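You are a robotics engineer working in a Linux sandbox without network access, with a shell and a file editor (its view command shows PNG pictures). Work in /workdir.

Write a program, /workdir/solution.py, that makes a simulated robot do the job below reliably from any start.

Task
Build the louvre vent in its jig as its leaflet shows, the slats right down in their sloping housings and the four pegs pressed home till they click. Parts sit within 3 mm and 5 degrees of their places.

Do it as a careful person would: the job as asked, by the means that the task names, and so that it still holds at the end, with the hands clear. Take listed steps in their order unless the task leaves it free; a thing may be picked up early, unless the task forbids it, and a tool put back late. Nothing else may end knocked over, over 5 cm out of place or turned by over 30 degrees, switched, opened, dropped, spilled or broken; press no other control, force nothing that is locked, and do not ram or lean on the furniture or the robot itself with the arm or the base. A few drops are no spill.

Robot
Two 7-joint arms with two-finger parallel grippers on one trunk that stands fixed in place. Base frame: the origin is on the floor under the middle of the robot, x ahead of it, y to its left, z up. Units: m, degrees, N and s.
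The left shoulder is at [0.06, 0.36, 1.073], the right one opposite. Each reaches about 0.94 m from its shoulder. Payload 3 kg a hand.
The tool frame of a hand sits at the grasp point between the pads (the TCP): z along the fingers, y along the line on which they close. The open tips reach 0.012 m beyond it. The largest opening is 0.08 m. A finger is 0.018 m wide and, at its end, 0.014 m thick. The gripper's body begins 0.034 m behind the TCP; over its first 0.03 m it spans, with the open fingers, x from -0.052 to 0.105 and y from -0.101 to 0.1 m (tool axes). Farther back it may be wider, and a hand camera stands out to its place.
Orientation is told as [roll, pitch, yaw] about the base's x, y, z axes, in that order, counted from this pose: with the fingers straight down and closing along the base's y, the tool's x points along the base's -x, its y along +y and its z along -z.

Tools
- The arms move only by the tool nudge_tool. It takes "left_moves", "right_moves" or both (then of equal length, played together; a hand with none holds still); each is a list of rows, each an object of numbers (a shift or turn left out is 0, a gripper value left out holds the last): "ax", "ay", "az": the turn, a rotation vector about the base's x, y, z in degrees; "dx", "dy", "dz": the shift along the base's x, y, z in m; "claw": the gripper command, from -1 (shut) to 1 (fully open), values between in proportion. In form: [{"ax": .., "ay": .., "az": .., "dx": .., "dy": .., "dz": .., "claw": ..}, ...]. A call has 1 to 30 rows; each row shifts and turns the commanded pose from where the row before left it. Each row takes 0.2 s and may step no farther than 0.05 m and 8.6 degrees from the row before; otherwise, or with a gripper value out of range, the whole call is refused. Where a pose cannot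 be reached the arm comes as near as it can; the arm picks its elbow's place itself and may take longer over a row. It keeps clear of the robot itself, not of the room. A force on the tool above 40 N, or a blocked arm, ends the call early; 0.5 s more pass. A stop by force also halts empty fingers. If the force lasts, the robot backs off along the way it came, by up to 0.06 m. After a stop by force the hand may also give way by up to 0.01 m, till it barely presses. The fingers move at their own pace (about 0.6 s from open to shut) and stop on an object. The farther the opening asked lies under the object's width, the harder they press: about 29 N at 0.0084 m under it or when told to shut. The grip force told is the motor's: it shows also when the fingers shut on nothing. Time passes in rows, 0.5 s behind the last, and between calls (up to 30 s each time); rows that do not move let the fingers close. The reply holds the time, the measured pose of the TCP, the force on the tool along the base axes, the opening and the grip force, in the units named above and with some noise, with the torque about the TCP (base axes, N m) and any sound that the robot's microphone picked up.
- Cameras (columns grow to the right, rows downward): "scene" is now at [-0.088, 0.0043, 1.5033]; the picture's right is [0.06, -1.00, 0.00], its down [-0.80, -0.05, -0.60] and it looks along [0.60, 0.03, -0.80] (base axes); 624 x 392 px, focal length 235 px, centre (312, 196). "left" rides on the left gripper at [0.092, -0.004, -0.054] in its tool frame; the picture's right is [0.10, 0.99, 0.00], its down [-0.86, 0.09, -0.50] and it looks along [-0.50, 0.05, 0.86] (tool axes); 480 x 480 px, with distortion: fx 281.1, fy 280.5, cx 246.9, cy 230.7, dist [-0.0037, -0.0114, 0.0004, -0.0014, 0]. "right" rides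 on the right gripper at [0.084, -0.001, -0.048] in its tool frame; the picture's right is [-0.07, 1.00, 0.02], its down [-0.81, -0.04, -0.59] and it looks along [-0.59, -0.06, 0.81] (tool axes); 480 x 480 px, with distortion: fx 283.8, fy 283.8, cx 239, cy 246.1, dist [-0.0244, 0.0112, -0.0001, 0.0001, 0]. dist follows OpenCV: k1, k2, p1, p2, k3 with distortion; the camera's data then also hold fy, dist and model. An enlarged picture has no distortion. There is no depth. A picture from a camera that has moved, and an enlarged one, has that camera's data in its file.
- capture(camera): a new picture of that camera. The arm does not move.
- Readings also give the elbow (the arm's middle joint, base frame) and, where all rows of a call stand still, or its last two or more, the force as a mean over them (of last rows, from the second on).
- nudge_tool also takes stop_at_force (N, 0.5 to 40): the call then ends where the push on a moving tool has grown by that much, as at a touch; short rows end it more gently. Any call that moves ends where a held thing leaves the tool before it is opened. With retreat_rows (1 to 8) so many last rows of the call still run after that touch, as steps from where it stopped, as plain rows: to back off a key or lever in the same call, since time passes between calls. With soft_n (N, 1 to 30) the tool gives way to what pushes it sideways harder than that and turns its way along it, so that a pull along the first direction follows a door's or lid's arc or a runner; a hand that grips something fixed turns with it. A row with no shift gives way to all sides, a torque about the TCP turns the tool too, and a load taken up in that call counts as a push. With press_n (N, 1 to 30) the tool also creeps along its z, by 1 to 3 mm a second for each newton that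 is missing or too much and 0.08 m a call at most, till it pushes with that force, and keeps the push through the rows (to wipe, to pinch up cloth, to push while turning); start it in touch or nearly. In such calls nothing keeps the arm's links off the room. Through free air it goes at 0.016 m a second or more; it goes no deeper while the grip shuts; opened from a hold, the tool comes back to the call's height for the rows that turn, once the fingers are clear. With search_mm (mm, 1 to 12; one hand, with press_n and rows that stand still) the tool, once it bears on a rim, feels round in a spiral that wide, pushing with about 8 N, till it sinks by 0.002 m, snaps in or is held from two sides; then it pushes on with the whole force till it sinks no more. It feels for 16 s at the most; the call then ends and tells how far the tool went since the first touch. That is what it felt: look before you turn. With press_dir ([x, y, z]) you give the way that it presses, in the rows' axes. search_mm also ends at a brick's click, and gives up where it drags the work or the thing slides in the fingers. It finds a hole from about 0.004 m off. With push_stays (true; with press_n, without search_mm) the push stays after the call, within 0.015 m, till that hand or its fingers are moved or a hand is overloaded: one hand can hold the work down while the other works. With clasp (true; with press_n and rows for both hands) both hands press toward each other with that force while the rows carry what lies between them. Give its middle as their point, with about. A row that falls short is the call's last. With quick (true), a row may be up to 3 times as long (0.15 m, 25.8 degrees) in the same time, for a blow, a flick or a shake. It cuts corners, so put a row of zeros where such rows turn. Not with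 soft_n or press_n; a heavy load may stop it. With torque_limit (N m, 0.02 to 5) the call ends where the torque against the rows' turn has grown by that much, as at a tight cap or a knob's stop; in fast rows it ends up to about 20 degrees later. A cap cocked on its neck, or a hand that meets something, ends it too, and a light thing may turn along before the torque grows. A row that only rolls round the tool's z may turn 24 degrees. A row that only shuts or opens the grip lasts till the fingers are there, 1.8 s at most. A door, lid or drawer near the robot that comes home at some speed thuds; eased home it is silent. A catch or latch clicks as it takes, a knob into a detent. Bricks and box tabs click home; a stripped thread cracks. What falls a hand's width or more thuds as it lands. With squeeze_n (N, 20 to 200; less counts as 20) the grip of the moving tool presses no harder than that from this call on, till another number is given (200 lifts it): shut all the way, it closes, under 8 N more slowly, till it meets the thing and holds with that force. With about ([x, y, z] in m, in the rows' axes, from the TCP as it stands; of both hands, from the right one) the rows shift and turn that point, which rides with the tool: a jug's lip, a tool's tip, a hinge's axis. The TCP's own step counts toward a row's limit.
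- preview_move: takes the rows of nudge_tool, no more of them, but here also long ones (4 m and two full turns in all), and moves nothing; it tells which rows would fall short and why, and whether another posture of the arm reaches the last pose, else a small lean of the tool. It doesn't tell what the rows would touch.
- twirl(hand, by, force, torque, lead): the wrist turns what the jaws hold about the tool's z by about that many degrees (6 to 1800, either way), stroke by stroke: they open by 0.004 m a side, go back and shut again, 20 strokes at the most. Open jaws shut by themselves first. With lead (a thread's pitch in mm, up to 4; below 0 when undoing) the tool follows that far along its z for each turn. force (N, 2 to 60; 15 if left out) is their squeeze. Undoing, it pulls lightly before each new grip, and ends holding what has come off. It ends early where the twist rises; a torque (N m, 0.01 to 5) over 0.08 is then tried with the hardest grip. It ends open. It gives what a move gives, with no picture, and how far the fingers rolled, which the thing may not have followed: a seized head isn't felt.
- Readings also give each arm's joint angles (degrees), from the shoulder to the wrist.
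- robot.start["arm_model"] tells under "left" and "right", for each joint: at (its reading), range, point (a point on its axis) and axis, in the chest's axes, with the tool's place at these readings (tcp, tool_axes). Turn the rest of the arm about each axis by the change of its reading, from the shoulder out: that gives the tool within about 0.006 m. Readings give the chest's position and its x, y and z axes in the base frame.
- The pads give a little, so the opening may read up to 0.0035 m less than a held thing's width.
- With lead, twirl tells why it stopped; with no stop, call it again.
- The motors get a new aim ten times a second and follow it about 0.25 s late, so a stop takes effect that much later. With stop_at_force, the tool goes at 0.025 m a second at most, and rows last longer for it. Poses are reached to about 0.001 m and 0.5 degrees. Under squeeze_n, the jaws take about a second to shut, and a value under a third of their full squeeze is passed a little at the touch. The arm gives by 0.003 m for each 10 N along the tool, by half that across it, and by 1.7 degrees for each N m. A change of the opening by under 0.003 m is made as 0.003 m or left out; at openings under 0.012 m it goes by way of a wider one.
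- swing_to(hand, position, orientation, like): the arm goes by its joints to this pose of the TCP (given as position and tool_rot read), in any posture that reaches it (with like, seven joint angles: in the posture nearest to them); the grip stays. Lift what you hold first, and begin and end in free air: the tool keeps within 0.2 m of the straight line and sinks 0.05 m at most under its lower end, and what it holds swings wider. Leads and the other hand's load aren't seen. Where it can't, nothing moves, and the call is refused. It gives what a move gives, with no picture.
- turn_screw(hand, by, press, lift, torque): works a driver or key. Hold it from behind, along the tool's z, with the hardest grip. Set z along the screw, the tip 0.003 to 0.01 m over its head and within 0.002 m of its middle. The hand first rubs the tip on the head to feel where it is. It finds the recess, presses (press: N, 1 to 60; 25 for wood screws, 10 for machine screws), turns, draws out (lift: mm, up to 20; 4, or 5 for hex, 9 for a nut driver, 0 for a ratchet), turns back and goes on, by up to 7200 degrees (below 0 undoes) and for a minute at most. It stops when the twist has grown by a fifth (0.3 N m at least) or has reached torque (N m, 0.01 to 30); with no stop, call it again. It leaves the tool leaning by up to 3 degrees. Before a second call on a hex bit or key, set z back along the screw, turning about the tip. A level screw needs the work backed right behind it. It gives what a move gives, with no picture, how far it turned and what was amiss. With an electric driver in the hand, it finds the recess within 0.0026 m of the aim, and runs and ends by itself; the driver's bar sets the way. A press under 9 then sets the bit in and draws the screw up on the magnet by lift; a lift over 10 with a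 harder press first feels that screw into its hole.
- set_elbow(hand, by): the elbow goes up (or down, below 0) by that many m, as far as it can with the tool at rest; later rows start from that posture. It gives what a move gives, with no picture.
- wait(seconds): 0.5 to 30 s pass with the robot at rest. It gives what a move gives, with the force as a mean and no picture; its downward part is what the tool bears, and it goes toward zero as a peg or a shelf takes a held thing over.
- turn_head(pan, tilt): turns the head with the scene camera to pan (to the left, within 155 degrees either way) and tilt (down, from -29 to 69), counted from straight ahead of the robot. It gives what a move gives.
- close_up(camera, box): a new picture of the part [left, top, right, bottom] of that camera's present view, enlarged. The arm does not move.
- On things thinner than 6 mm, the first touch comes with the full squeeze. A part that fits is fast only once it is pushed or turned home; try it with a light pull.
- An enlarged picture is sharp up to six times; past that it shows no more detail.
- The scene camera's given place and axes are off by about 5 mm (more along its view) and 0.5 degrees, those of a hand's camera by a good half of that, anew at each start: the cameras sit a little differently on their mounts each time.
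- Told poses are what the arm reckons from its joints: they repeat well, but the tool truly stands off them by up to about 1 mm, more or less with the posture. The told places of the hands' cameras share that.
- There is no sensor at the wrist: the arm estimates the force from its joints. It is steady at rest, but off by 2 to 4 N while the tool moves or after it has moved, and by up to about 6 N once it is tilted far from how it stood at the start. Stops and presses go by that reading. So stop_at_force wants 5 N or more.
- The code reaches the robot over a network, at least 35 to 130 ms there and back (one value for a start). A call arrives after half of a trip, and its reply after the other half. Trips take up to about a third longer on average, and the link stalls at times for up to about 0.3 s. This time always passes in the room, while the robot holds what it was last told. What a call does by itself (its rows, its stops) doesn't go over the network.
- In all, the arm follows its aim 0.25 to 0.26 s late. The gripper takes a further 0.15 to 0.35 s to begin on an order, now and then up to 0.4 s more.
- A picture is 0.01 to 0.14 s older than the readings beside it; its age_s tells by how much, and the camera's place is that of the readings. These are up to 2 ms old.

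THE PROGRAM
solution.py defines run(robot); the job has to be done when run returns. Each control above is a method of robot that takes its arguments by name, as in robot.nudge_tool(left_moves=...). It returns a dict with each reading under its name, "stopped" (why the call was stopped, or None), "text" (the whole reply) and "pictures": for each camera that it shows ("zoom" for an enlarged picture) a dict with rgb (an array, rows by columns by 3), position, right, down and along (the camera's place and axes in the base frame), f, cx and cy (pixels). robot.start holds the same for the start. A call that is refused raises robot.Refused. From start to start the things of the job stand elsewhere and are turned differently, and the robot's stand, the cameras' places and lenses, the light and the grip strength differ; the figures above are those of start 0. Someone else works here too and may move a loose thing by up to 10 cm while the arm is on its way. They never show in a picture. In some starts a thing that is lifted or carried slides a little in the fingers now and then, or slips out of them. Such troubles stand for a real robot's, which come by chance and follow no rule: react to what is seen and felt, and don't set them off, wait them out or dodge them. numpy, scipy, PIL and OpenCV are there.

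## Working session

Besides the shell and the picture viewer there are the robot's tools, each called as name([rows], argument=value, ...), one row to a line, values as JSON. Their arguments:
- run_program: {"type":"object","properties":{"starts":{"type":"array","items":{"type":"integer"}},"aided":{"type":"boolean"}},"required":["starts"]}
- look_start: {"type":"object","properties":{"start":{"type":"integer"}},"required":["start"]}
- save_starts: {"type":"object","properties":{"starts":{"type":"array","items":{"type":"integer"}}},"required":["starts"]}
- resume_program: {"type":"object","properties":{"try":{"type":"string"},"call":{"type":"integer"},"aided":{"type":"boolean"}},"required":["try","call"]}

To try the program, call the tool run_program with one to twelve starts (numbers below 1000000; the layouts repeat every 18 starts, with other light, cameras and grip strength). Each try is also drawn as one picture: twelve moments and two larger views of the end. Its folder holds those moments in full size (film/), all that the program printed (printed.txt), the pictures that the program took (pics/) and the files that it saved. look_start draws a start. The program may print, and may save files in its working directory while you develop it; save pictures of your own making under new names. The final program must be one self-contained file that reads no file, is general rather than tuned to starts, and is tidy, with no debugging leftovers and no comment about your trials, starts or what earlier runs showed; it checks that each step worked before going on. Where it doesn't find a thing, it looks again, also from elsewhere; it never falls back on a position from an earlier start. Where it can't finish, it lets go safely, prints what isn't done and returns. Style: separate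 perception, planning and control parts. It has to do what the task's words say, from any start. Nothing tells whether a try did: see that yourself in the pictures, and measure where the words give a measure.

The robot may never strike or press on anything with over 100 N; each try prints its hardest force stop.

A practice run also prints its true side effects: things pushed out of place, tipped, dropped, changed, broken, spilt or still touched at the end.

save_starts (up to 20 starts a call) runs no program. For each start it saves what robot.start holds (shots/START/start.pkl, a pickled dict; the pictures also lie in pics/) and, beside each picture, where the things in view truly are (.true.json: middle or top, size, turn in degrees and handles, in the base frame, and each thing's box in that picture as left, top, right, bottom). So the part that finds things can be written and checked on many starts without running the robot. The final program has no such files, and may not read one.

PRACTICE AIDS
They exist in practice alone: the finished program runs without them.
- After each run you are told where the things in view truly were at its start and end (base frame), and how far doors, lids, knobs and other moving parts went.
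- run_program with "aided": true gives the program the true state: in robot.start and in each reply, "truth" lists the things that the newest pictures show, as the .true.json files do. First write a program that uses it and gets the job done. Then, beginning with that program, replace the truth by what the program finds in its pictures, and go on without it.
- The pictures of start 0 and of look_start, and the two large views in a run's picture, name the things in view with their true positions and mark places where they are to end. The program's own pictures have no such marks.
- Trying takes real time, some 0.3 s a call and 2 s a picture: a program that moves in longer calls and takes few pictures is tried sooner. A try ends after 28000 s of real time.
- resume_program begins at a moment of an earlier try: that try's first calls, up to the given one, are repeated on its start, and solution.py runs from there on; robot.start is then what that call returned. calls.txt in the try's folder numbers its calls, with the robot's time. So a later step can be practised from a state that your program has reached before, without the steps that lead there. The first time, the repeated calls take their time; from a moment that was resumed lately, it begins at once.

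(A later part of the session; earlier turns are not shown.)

```bash
cd /workdir; wc -l dev/src/*.py; cat dev/src/g_job.py
```

```text
   184 dev/src/a_geometry.py
   219 dev/src/b_shapes.py
   296 dev/src/c_perception.py
   333 dev/src/c_scene.py
    79 dev/src/d_kinematics.py
   692 dev/src/e_planning.py
   156 dev/src/f_control.py
   507 dev/src/g_job.py
  2466 total
# ======================================================================================================
# The job
# ======================================================================================================

# How far a held part may have slid along and down the fingers (mm) and swivelled between them (degrees)
STEADY = 0.1, 0.1, 0.1
CARRIED = STEADY, (1, 3, 0.1), (12, 5, 8)
LEVELLED = (0.4, 0.5, 0.15), (3, 0.5, 0.15)
CAUGHT = STEADY, (0.3, 0.3, 16)

# The way into a seat: mm before its mouth, toward its open side and lengthwise, and degrees cocked. A slat goes in
# one end first, and is laid against the housing's end and lower wall before it passes the overhanging upper lip.
PLAIN_ENTRY = (2, 1.1, 0, 0), (-3, 1.1, 0, 0), (-6, 0, 0, 0), (-14, 0, 0, 0)
SLAT_ENTRY = ((5, 1.7, -1.8, 2.5), (-1.3, 1.7, -1.8, 2.5), (-1.3, 1.7, 1.2, 2.5), (-4.3, 1.7, 1.2, 0),
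              (-4.3, -1.2, 0, 0), (-11, -1.2, 0, 0), (-14, -0.2, 0, 0))
SLAT_ROUNDING = 0.7 * MM    # its rounded edges make a slat's nearer end look shorter than it is


class Builder:
    """Works through the leaflet's steps, checking each part before it goes on to the next."""

    def __init__(self, robot):
        self.rig = Rig(robot)
        self.arms = self.rig.arms
        self.bench = self.planner = None
        self.move = self.held = None        # the move under way, and its part's pose in the tool frame

    # ---- finding the work

    def get_ready(self):
        rise = [{'dz': 0.02}] * 11
        self.rig.call('nudge_tool', left_moves=rise, right_moves=rise)
        self.bench = self.find_bench()
        self.planner = Planner(self.bench, self.arms)
        for arm in self.arms:
            arm.parking = arm.joints
        for arm in self.arms:
            arm.parking = self.planner.parking(arm)
            self.travel(arm, arm.parking)
        middle = self.bench.jig.pose[:3, 3]
        first, second = sorted(self.arms, key=lambda arm: np.linalg.norm(arm.kinematics.shoulder - middle))
        self.bench.set_jig(*self.calibrate(first, np.r_[doubt(15, 15, 20, 0.01, 2), 0.04]))
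        self.calibrate(second, np.r_[doubt(0.7, 0.7, 0.7, 0.01, 0.1), 0.001])
        self.survey()

    def find_bench(self):
        """Finds the jig with the head camera, roughly: the bench's height is left to the hands' cameras."""
        for height in (0.72, 0.68, 0.76):
            region = Boxes.spanning(((0.3, -0.55, height), (1.0, 0.55, height))).corners()
            found = []
            for pose in find_jig(self.rig.look(region, 450), height):
                view = self.rig.look(jig_shape(1.15).solid.moved(pose).corners(), 1000)
                found += [locate(view, jig_shape(scale), pose, doubt(6, 6, 0.1, 0.001, 2))
                          for scale in np.arange(0.9, 1.11, 0.015)]
                best = max(found, key=lambda seen: seen.score)
                if best.score > 0.6:
                    bench = Bench(best.pose, best.shape.unit / MM)
                    bench.find_leaflet(view)
                    return bench
        raise Setback('the jig is nowhere to be seen')

    def calibrate(self, arm, doubts):
        """Looks at the jig from several sides to learn how the hand's camera sits. Returns the jig's pose and scale."""
        jig, postures, views = self.bench.jig, [], []
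        for reach, around, pitches in ((0.19, 0, (0, 8)), (0.36, 90, (-25, -10, 20)), (0.18, 180, (0, 8, 20)),
                                       (0.36, 180, (35, 25)), (0.22, 270, (30, 20)), (0.27, 0, (-28, -20))):
            cost, joints = self.planner.viewpoint(arm, apply(jig.pose, (0, -0.02, 0.012)), reach,
                                                  range(around - 30, around + 31, 15), pitches)
            postures += [joints] if np.isfinite(cost) else []
        for joints in sorted(postures, key=lambda joints: joints[6]):
            with suppress(Setback):
                self.bring(arm, joints)
                views.append(arm.look(jig.solid.grown(0.015).corners()))
        if len(views) < 2:
            return jig.pose, self.bench.scale
        pose, scale, mount, score = calibrate(views, jig.pose, self.bench.scale, doubts, doubt(3, 3, 8, 0.35, 0.35))
        if score < 0.5:
            raise Setback(f"the {arm.side} hand's camera doesn't make out the jig")
        arm.mount = mount
        return pose, scale

    def survey(self, tipped=False):
        """Takes stock of the bench with the head camera."""
        for arm in self.arms:
            self.park(arm)
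        bench = self.bench
        area = Boxes.spanning(((-0.32, -0.24, 0), (0.42, 0.2, 0.05))).moved(bench.jig.pose)
        view = self.rig.look(area.corners(), 1250)
        if not bench.loose and not bench.placed():
            *_, mount, score = calibrate([view], bench.jig.pose, bench.scale, np.full(7, 1e-5), doubt(5, 5, 14, 0.5, 0.5))
            self.rig.head_mount, view.pose = mount, view.told @ mount
        bench.find_leaflet(view)
        bench.take_in(view, tipped=tipped)
        bench.map_clutter(view, anew=True)
        for seat in bench.seats:
            if seat.done and bench.is_gone(seat, view):
                self.look_over(seat.thing.pose[:3, 3], doubted=seat)

    def look_over(self, target, doubted=None):
        """Takes stock of the bench round a point, from above, with the hand that gets there more easily."""
        options = [(*self.planner.viewpoint(arm, target, 0.25), arm) for arm in self.arms]
        cost, joints, arm = min(options, key=lambda option: option[0])
        if np.isfinite(cost):
            arm.open(WIDE)
            self.bring(arm, joints)
            view = arm.look()
            if doubted and self.bench.is_gone(doubted, view, arm.fingers()):
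                self.bench.vacate(doubted)
            self.bench.take_in(view, arm.fingers(), tipped=True)
            self.bench.map_clutter(view, arm.fingers())

    def find_again(self, thing, target):
        """Looks for a loose part that has come to lie somewhere near a point, and then all over the bench."""
        self.bench.loose.remove(thing)
        self.look_over(target)
        self.look_closer([seat for seat in self.bench.open_seats() if seat.shape is thing.shape])

    def look_closer(self, seats):
        """Searches the bench with the hands' cameras, till no part for these seats is missing."""
        for x, y in ((0.21, -0.12), (0.22, 0.01), (0.05, -0.15), (0, 0), (-0.18, -0.12), (-0.2, 0.05)):
            if any(self.bench.missing()[seat.shape] for seat in seats):
                self.look_over(apply(self.bench.jig.pose, (x, y, 0)))

    # ---- getting about

    def travel(self, arm, joints):
        """Swings the arm to a posture; with a part in hand it keeps low and over the bench, if there is such a way."""
        laden = self.move and self.move.arm is arm
        load = arm.hand() + (self.move.thing.shape.solid.moved(self.held) if laden else Boxes())
        stops = laden and self.planner.route(arm, joints, load, True) or self.planner.route(arm, joints, load)
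        if not stops:
            arm.handicap += 3
            raise Setback(f'the {arm.side} arm finds no free way')
        for stop in stops:
            arm.swing(arm.joints, stop)

    def park(self, arm):
        if arm.at_work:
            self.travel(arm, arm.parking)
            arm.at_work = False

    def bring(self, arm, joints, way_out=Z):
        self.park(self.planner.other(arm))
        arm.at_work, arm.way_out = True, way_out
        self.travel(arm, joints)

    # ---- handling parts

    def come_over(self, move):
        """Looks at the part from just above it and, if need be, from elsewhere. Returns the tool pose to come down to."""
        arm, thing, bench = move.arm, move.thing, self.bench

        def found_from(joints):
            self.bring(arm, joints, thing.way)
            arm.open(WIDE)
            seen = bench.check(arm.look(thing.solid.grown(0.025).corners()), thing, arm.fingers(), 6)
            thing.pose = seen.pose if seen.score > 0.6 else thing.pose
            return seen.score > 0.6

        if not found_from(move.over_part):
            cost, elsewhere = self.planner.viewpoint(arm, thing.pose[:3, 3], 0.2, without=[thing])
            if not (np.isfinite(cost) and found_from(elsewhere)):
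                bench.forget(thing)
                raise Setback(f'the {thing.shape.name} is not where it was seen')
            self.bring(arm, move.over_part, thing.way)
        return thing.pose @ move.grip.approach.pose

    def come_down(self, move, goal):
        arm, way = move.arm, move.thing.way
        arm.move(shift(way * (HOVER - 0.01)) @ goal)
        arrived = arm.move(shift(way * 0.022) @ goal, guard=7) and arm.move(goal, speed=0.02, guard=6)
        if not arrived and distance(arm.pose, goal) > 2.5 * MM:
            arm.misses.append(goal)
            raise Setback(f'the fingers met something on their way to the {move.thing.shape.name}')

    def sweep(self, move):
        """Slides a part along the bench with the shut fingertips, and looks where it has come to lie."""
        arm, goal = move.arm, self.come_over(move)
        arm.shut()
        self.come_down(move, goal)
        arm.move(*shifted(goal, move.track + Z * (arm.pose - goal)[2, 3]), speed=0.015, guard=10)
        arm.misses.append(goal)
        arm.move_by(Z * HOVER)
        self.find_again(move.thing, move.landing.pose[:3, 3])

    def take(self, move):
        """Grips a part and lifts it."""
        arm, thing, grip, bench = move.arm, move.thing, move.grip, self.bench
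        goal = self.come_over(move)
        opening = self.planner.opening_for(arm, goal, grip.approach.width, thing.way, bench.obstacles([thing]))
        arm.open(opening)
        self.come_down(move, goal)
        arm.shut()
        if not arm.holds(grip):
            arm.open(opening)
            arm.misses.append(goal)
            raise Setback(f'the fingers did not get the {thing.shape.name}')
        self.move, self.held = move, grip.centred(inverse(arm.pose) @ thing.pose)
        bench.loose.remove(thing)
        if not arm.move_by(thing.way * HOVER, guard=32) or not arm.holds(grip):
            raise Setback(f'the {thing.shape.name} did not come up freely')

    def follow_part(self, slacks, lead=0.15):
        """Checks how the part sits in the fingers: (view, whether it was made out).

        Each slack allows it more play than the one before, and counts only if it then fits better by `lead`.
        """
        arm, shape = self.move.arm, self.move.thing.shape
        view = arm.look(shape.solid.grown(0.045).moved(arm.pose @ self.held).corners() if shape.name == 'peg' else None)
        if not arm.holds(self.move.grip):
            raise Setback(f'the {shape.name} has left the fingers')
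        pads, cover = arm.pose @ shift(Z * TIP / 3) @ turn(X, 90), arm.fingers() + self.bench.cover()
        guess, bar, made_out = arm.pose @ self.held, 0.55, False
        if shape.name == 'peg' and abs(unit(view.eye - guess[:3, 3]) @ guess[:3, 2]) > 0.9:
            return view, False
        if self.move.grip.askew and shape.name not in ('peg', 'slat'):
            guess = locate_rolled(view, shape, guess, cover, pads).pose
        for along, down, swivel in slacks:
            seen = locate(view, shape, guess, doubt(along, down, 0.2, 0.2, swivel), cover, pads, 1.2 * MM)
            LOGS.append(round(seen.score * 100))
            if seen.score > bar:
                self.held, made_out = inverse(arm.pose) @ seen.pose, True
                bar = seen.score + lead
            bar = max(bar, 0.6)
        return view, made_out

    def sight(self, slacks, lead=0.15):
        """Measures the held part and its seat. Returns how the seat has shifted for this arm."""
        arm, seat = self.move.arm, self.move.landing.seat
        view, made_out = self.follow_part(slacks, lead)
        if not made_out and seat.shape.name != 'peg':
            raise Setback(f"the {seat.shape.name} can't be made out in the fingers")
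        cover = arm.fingers() + seat.shape.solid.grown(MM).moved(arm.pose @ self.held)
        return self.bench.anchor(view, cover) @ self.bench.play_of(seat, view, cover)

    def tool_for(self, drift, travel, aside=0.0, lengthwise=0.0, cock=0.0):
        """The tool pose that holds the part so far before the end of its way."""
        landing = self.move.landing
        offset = landing.way * (travel - landing.rise)
        if aside:
            offset += self.bench.jig.pose[:3, :3] @ landing.seat.open_side * aside
        if self.move.thing.shape.name == 'slat':
            lengthwise -= np.sign(self.held[0, 0]) * SLAT_ROUNDING
        return drift @ shift(offset) @ landing.pose @ shift(X * lengthwise) @ turn(Y, cock) @ inverse(self.held)

    def let_go(self):
        arm, thing, landing = self.move.arm, self.move.thing, self.move.landing
        thing.pose = shift(-landing.way * landing.rise) @ landing.pose
        width = max(self.move.grip.width, arm.gap + MM)
        arm.open(self.planner.opening_for(arm, arm.pose, width, landing.way, self.bench.obstacles()))
        self.move = self.held = None
        if landing.seat:
            landing.seat.thing = thing
        else:
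            self.bench.loose.append(thing)
        if landing.exit is not None:
            arm.move_by(landing.exit, speed=0.025)
        arm.move_by(landing.way * (landing.hover - landing.rise))

    def put_down(self):
        """Sets the held part on a free spot of the bench."""
        arm = self.move.arm
        self.bring(arm, self.move.over_landing)
        self.follow_part(CARRIED)
        arm.move(self.tool_for(np.eye(4), HOVER - 0.01), guard=7)
        if arm.move(self.tool_for(np.eye(4), 8 * MM), guard=7):
            arm.move(self.tool_for(np.eye(4), -1.5 * MM), speed=0.008, guard=5)
        self.let_go()

    def rake(self):
        """Pushes a peg along the bench with the tip of the held one, which is then put back."""
        move, arm, landing = self.move, self.move.arm, self.move.landing
        self.bring(arm, move.over_landing)
        self.follow_part(CARRIED)
        cover = arm.fingers() + move.thing.shape.solid.moved(arm.pose @ self.held)
        seen = self.bench.check(arm.look(landing.raked.solid.grown(0.025).corners()), landing.raked, cover, 3)
        drift = shift((seen.pose - landing.raked.pose)[:3, 3] * (1, 1, 0) * (seen.score > 0.6))
        arm.move(self.tool_for(drift, HOVER - 0.01))
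        arm.move(self.tool_for(drift, 0), guard=7)
        if distance(arm.pose, self.tool_for(drift, 0)) < 3 * MM:
            arm.move(shift(landing.stroke) @ self.tool_for(drift, 0), speed=0.015, guard=9)
        arm.misses.append(self.tool_for(drift, 0))
        arm.move_by(Z * HOVER)
        move.landing, move.over_landing = Landing(move.thing.pose, Z), move.over_part
        self.put_down()
        self.find_again(landing.raked, landing.raked.pose[:3, 3] + landing.stroke)

    def level(self, drift):
        """Rests the held slat on both stiles, next to its housings: that squares it in the fingers."""
        arm, landing = self.move.arm, self.move.landing
        depth, aside = landing.seat.depth, -3.3 * MM
        arm.move(self.tool_for(drift, depth + 14 * MM, aside), guard=8)
        if arm.move(self.tool_for(drift, depth - 10 * MM, aside), speed=0.008, guard=10.01):
            raise Setback('the slat did not come to rest on the stiles')
        resting = self.tool_for(drift, depth, aside) @ self.held
        lengthwise = (inverse(resting) @ arm.pose @ self.held)[0, 3]
        self.held = self.move.grip.centred(inverse(arm.pose) @ resting @ shift(X * lengthwise))
        arm.move_by(landing.way * 7 * MM)

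    def lag(self, drift, travel):
        """How far the held part's worst corner is from where it should be, so far before the end of its way."""
        seat, wanted = self.move.landing.seat, self.tool_for(drift, travel) @ self.held
        return max(seat.misfit(seat.pose @ inverse(wanted) @ self.move.arm.pose @ self.held))

    def carry(self):
        """Brings the held part before its seat, by another way if it has slid far. Returns the seat's shift."""
        move = self.move
        self.bring(move.arm, move.over_landing, move.landing.way)
        drift = self.sight(CARRIED)
        slid = self.held @ move.grip.pose
        if distance(slid, np.eye(4)) > 8 * MM or angle(slid, np.eye(4)) > 7:
            onward = self.planner.move_on(move, self.held, move.landing.seat)
            if not onward:
                raise Setback(f'the {move.thing.shape.name} sits badly in the fingers')
            move.grip, move.landing, move.over_landing = onward.grip, onward.landing, onward.over_landing
            self.bring(move.arm, move.over_landing, move.landing.way)
            drift = self.sight(CARRIED)
        return drift

    def enter(self, drift, dodge):
        """Eases the held part through its seat's mouth, at first off the mark by `dodge`. Returns how far it is to go."""
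        landing, seat, poses = self.move.landing, self.move.landing.seat, []
        for out, aside, lengthwise, cock in SLAT_ENTRY if seat.shape.name == 'slat' else PLAIN_ENTRY:
            travel = max(seat.depth + out * MM, landing.rise)
            poses.append(shift(dodge * np.clip((out + 9) / 6, 0, 1))
                         @ self.tool_for(drift, travel, aside * MM, lengthwise * MM, cock))
        self.move.arm.move(poses[0], speed=0.012, guard=8)
        self.move.arm.move(*poses[1:], speed=0.008, guard=12 if seat.shape.name == 'slat' else 8)
        return travel

    def insert(self):
        """Brings the held part into its seat, and lets go once it is seen to have gone in."""
        drift = self.carry()
        arm, landing, seat = self.move.arm, self.move.landing, self.move.landing.seat
        mouth, sideways = seat.depth + 4 * MM, (self.bench.jig.pose @ seat.pose)[:3, :2]
        for attempt, dodge in enumerate(((0, 0), (0, 0), (1, 0), (-1, 0), (0, 1), (0, -1))):
            arm.move(self.tool_for(drift, mouth + 10 * MM, MM), guard=8)
            if seat.shape.name == 'slat':
                self.level(drift)
            arm.move(self.tool_for(drift, mouth, MM), guard=8)
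            drift = self.sight(LEVELLED if seat.shape.name == 'slat' else CARRIED)
            unloaded = arm.force
            entered = self.enter(drift, sideways @ dodge * (2 * MM if seat.shape.name == 'peg' else MM))
            drift = self.sight(CAUGHT, 0.08)
            resisted = seat.shape.name == 'slat' and (arm.force - unloaded) @ landing.way > 3.3 + attempt / 2
            if not resisted and self.lag(drift, entered) < min(4 * MM, seat.depth - entered - 0.8 * MM):
                arm.move(self.tool_for(drift, landing.rise), speed=0.015, guard=8)
                if seat.shape.name == 'slat':
                    self.follow_part(CAUGHT)
                if self.lag(drift, landing.rise) < max(4 * MM, (entered - landing.rise) / 2):
                    return self.let_go()
            arm.move_by(landing.way * ((self.tool_for(drift, mouth + 10 * MM) - arm.pose)[:3, 3] @ landing.way), guard=15)
        raise Setback(f'the {seat.name} does not go in')

    def inspect(self, arm, seat):
        """Looks at a part in its seat. Returns how far it stands out (None if it isn't made out) and the seat's shift."""
        bench, thing = self.bench, seat.thing
        arm.open(WIDE)
        view = arm.look(thing.solid.grown(0.045).corners())
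        drift = bench.anchor(view, arm.fingers() + thing.solid, [thing])
        seen = bench.in_seat(seat, view, arm.fingers())
        if seen.score < bench.FAINT:
            return None, drift
        thing.pose = seen.pose
        return seat.misfit(inverse(bench.jig.pose) @ seen.pose)[0], drift

    def push(self, arm, seat, home, out):
        """Sets the shut fingertips on a part and pushes. Returns how far short of `home` they stopped."""
        way, is_peg, clicks = arm.way_out, seat.shape.name == 'peg', self.rig.clicks
        top = way * (min(seat.depth, PRESS_HOVER - 6 * MM) if out is None else out)
        if is_peg and out:
            top = (seat.thing.pose - self.bench.jig.pose @ seat.pose)[:3] @ (0, 0, seat.shape.half[2], 1)
        arm.shut()
        if arm.move(shift(top + way * 5 * MM) @ home, guard=7):
            arm.move(shift(way * max(top @ way - 6 * MM, 0)) @ home, shift(-way * 2 * MM) @ home, speed=0.012, guard=6.01)
        for force in (18, 30, 30, 30) if is_peg else (12, 12, 18):
            arm.press(-way, force, 1.6 if is_peg else 1.0)
            felt = (arm.pose - home)[:3, 3] @ way
            seat.clicked |= self.rig.clicks > clicks
            LOG('  pressed', felt * 1000, arm.reading('wrist_force'), self.rig.clicks - clicks) if is_peg else 0
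            if self.rig.clicks > clicks or felt < (-3 if is_peg else 1) * MM:
                break
        if not arm.move(*shifted(arm.pose, np.outer((1, 4), way) * MM), shift(way * PRESS_HOVER) @ home):
            raise Setback(f'the hand did not come away from the {seat.name}')
        return felt

    def press_home(self, seat):
        """Presses a part to the end of its seat, and checks by touch, sight and sound that it is there."""
        arm, home, before = self.planner.pressing(seat)
        self.bring(arm, before, self.bench.jig.pose[:3, :3] @ seat.way)
        out, drift = self.inspect(arm, seat)
        seat.done = 'stile' in seat.name and out is not None and out < MM
        if seat.done:
            return
        felt = self.push(arm, seat, drift @ home, out)
        out, _ = self.inspect(arm, seat)
        confirmed = (seat.clicked or seat.shape.name != 'peg') if out is None else out < 3.5 * MM
        seat.done = confirmed and -3 * MM < felt < (4 if seat.clicked else 1.5) * MM
        seat.presses += 1
        LOG(seat.name, 'felt', round(felt * 1000, 1), 'seen', out and round(out * 1000, 1))
        if seat.done:
            return
        if out is None or felt < -3 * MM:
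            self.bench.vacate(seat)
            raise Setback(f'the {seat.name} is not found in its seat')
        if seat.presses % 2 == 0 and min(felt, out) > 4 * MM:
            self.bench.loose.append(self.bench.vacate(seat))
        raise Setback(f'the {seat.name} still stands {max(felt, out) / MM:.1f} mm proud')

    # ---- the steps

    def choose(self, seats):
        """The next move. Failing one, it looks more closely, and at last allows the clutter less room."""
        bench, move = self.bench, self.planner.next_move(seats)
        if not move:
            for thing in bench.parts_for(seats):
                self.look_over(thing.pose[:3, 3])
            self.look_closer(seats)
        for lower in (0, 6 * MM, 6 * MM) if not move else ():
            bench.clutter = bench.clutter.moved(shift(-Z * lower))
            if move := self.planner.next_move(seats):
                break
        if not move:
            bench.loose = [thing for thing in bench.loose if thing not in bench.parts_for(seats)]
            raise Setback(f'there is no way to bring a part to the {seats[0].name}', weight=3)
        return move

    def advance(self, seats):
        """Does the next thing that brings one of these seats nearer to done."""
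        begun = [seat for seat in seats if seat.thing]
        if begun:
            return self.press_home(begun[0])
        move = self.choose(seats)
        if move.track is not None:
            return self.sweep(move)
        self.take(move)
        if move.landing.seat:
            return self.insert()
        if move.landing.raked:
            return self.rake()
        self.put_down()
        if move.landing.exit is not None or (move.thing.shape.name == 'peg' and not move.grip.firm):
            self.find_again(move.thing, move.landing.pose[:3, 3])

    def free_hands(self):
        """Backs the hands out of the work and puts down what is still held: on a free spot, or where it came from."""
        for arm in self.arms:
            short = self.bench.jig.pose[2, 3] + 0.115 - arm.pose[2, 3]
            if arm.at_work and short > 0:
                arm.move_by(arm.way_out * short / arm.way_out[2], guard=15)
        move = self.move
        if move and move.arm.gap > 3 * MM:
            back = Move(0, move.arm, move.thing, move.grip, Landing(move.thing.pose, Z), move.over_part, move.over_part)
            move.grip.width = move.arm.gap + MM
            self.move = self.planner.move_on(move, self.held) or back
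            self.put_down()
        self.move = self.held = None

    def take_stock(self, step, upset):
        """Makes sure of the parts for a step; after a setback, with the hands cleared and from the whole bench anew."""
        if upset:
            self.free_hands()
        if upset or step is self.bench.steps[-1]:
            self.survey(tipped=upset)
        self.look_closer(self.bench.open_seats())

    def work_through(self, step):
        """Works at a step till it is done, or an earlier one has come undone."""
        patience, upset, known = 8.0 + 3 * len(step), False, False
        for arm in self.arms:
            arm.handicap = 0.0
        while self.bench.open_step() is step:
            seats, patience = self.bench.open_seats(), patience - 0.25 * known
            if patience < 0:
                raise Setback(f'the {seats[0].name} could not be fitted')
            try:
                if known:
                    self.advance(seats)
                else:
                    self.take_stock(step, upset)
                known = True
            except Setback as setback:
                patience, upset, known = patience - setback.weight, True, False
                print(f'Setback: {setback}.')
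                LOG('#%d SETBACK' % _S['n'], setback)

    def build(self):
        self.get_ready()
        for step in itertools.islice(iter(self.bench.open_step, []), 2 * len(self.bench.steps)):
            self.work_through(step)

    def wind_up(self):
        if self.planner:
            self.free_hands()
            for arm in self.arms:
                self.park(arm)


def run(robot):
    builder = Builder(robot)
    for stage in (builder.build, builder.wind_up):
        try:
            stage()
        except Setback as setback:
            print(f'Stopped: {setback}.')
    undone = [seat.name for seat in builder.bench.seats if not seat.done] if builder.bench else ['the whole vent']
    print(f"Not done: {', '.join(undone)}." if undone else 'The louvre vent is built.')
```

```bash
cd /workdir; cat dev/src/f_control.py
```

```text
# ======================================================================================================
# Control
# ======================================================================================================

class Setback(Exception):
    """Something went otherwise than planned. The greater its weight, the less a new try promises."""

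    def __init__(self, message, weight=1):
        super().__init__(message)
        self.weight = weight


class Rig:
    """The link to the robot, its newest readings and its head camera."""

    def __init__(self, robot):
        self.robot, self.readings = robot, dict(robot.start)
        self.arms = [Arm(self, side) for side in ('left', 'right')]
        self.head_mount, self.clicks = np.eye(4), 0

    def call(self, control, **arguments):
        try:
            reply = getattr(self.robot, control)(**arguments)
        except self.robot.Refused as refusal:
            raise Setback(f'{control} was refused: {refusal}') from refusal
        self.readings.update(reply)
        self.clicks += any(sound in reply['text'] for sound in ('click', 'snap'))
        return reply

    def enlarged(self, camera, corner, size):
        box = [int(v) for v in (*corner, *np.add(np.asarray(corner, int), size))]
        return self.call('close_up', camera=camera, box=box)['pictures']['zoom']

    def look(self, points, sharpness):
        """A view of the points from the head, joined from tiles of about this focal length."""
        whole = View(self.robot.start['pictures']['scene'], self.head_mount)
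        pixels = np.clip(whole.project(np.reshape(points, (-1, 3))), 0, whole.size)
        tile = (whole.size * min(1.0, whole.f / sharpness)).astype(int)
        counts = np.ceil(np.ptp(pixels, axis=0) / (tile - 2)).astype(int)
        first = (pixels.min(0) + pixels.max(0) - counts * (tile - 2)) / 2
        corners = [np.clip(first + index * (tile - 2), 0, whole.size - tile) for index in np.ndindex(*counts)]
        return View.joined([self.enlarged('scene', corner, tile) for corner in corners], self.head_mount)


class Arm:
    """One arm with its gripper and its camera."""

    ROW = 0.2

    def __init__(self, rig, side):
        self.rig, self.side = rig, side
        start = rig.readings
        chest = frame(np.transpose(start['chest axes']), start['chest position'])
        self.kinematics = Kinematics(start['arm_model'][side], chest)
        self.lens = View(start['pictures'][side])
        self.bracket, self.mount = inverse(self.pose) @ self.lens.told, np.eye(4)
        self.parking, self.at_work, self.way_out = self.joints, False, Z
        self.handicap = 0.0     # grows where this arm gets stuck, so that the other one is tried
        self.misses = []        # tool poses that haven't got it a part, and aren't worth a second try

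    def reading(self, name):
        return np.array(self.rig.readings[f'{self.side}_{name}'], float)

    @property
    def pose(self):
        axes = Rotation.from_euler('xyz', self.reading('tool_rot'), degrees=True).as_matrix()
        return frame(axes * (-1, 1, -1), self.reading('position'))

    @property
    def camera(self):
        """The camera's pose in the tool frame."""
        return self.bracket @ self.mount

    @property
    def joints(self):
        return self.reading('joint angles')

    @property
    def gap(self):
        return float(self.reading('finger_gap'))

    @property
    def force(self):
        return self.reading('wrist_force')

    def hand(self, opening=None):
        return hand_boxes(self.gap if opening is None else opening, self.camera)

    def fingers(self):
        """The boxes of the hand that stand in its camera's view."""
        return self.hand()[5:-1].grown(MM).moved(self.pose)

    def can_guide(self, shape, grip):
        """Whether the grip will do for seating the part. Of a slat, the camera has to see the nearer end."""
        if shape.name != 'slat' or not grip.firm:
            return grip.firm
        self.lens.pose = grip.pose @ self.camera
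        end = shape.half * (np.sign(grip.pose[0, 0]), 0, 1)
        return abs(grip.pose[0, 3]) < 0.55 * shape.half[0] and self.lens.contains(self.lens.project(end), 22)

    def rows(self, rows, **options):
        return self.rig.call('nudge_tool', **{f'{self.side}_moves': rows}, **options)

    def move(self, *goals, speed=0.06, guard=None):
        """Goes straight from pose to pose. Returns False if a touch of `guard` newtons or anything else stopped it."""
        rows = []
        for start, end in zip((self.pose, *goals), goals):
            count = int(max(distance(start, end) / (speed * self.ROW), angle(start, end) / 4)) + 1
            step = np.r_[end[:3, 3] - start[:3, 3], np.degrees(rotation_between(start, end))] / count
            rows += [dict(zip(('dx', 'dy', 'dz', 'ax', 'ay', 'az'), step.tolist()))] * count
        options = {'stop_at_force': guard} if guard else {}
        return not any(self.rows(rows[i:i + 30], **options)['stopped'] for i in range(0, len(rows), 30))

    def move_by(self, vector, **options):
        return self.move(shift(vector) @ self.pose, **options)

    def swing(self, start, end):
        """Goes by the joints from one posture to another; a stretch that is refused is split, at last done in rows."""
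        poses = self.kinematics.forward(np.linspace(start, end, 4))[0]
        turned = Rotation.from_matrix(poses[-1, :3, :3] * (-1, 1, -1)).as_euler('xyz', degrees=True)
        try:
            arrived = not self.rig.call('swing_to', hand=self.side, position=poses[-1, :3, 3].tolist(),
                                        orientation=turned.tolist(), like=end.tolist())['stopped']
        except Setback:
            if np.abs(end - start).max() > 25:
                self.swing(start, (start + end) / 2)
                return self.swing((start + end) / 2, end)
            arrived = self.move(*poses[1:])
        if not arrived:
            raise Setback(f"the {self.side} arm was stopped on its way: {self.rig.readings['stopped']}")

    def open(self, opening):
        if abs(opening - self.gap) > MM:
            self.rows([{'claw': float(np.clip(opening / 0.04 - 1, -1, 1))}])

    def shut(self):
        self.rows([{'claw': -1.0}, {}])

    def holds(self, grip):
        return grip.width - 4.5 * MM < self.gap < grip.approach.width + 2.5 * MM if grip.firm else self.gap > 3 * MM

    def press(self, direction, force, seconds):
        self.rows([{}] * round(seconds / self.ROW), press_n=force, press_dir=direction.tolist())

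    def look(self, points=None):
        """A view from the hand, once it has come to rest, enlarged to the points if any are given."""
        self.rig.call('wait', seconds=0.6)
        corner, size = np.zeros(2), self.lens.size.min()
        if points is not None:
            self.lens.pose = self.pose @ self.camera
            pixels = np.clip(self.lens.project(np.reshape(points, (-1, 3))), 0, size)
            side = int(np.clip(np.ptp(pixels, axis=0).max(), size / 3, size))
            corner, size = np.clip((pixels.min(0) + pixels.max(0) - side) / 2, 0, size - side), side
        return View(self.rig.enlarged(self.side, corner, size), self.mount)
```

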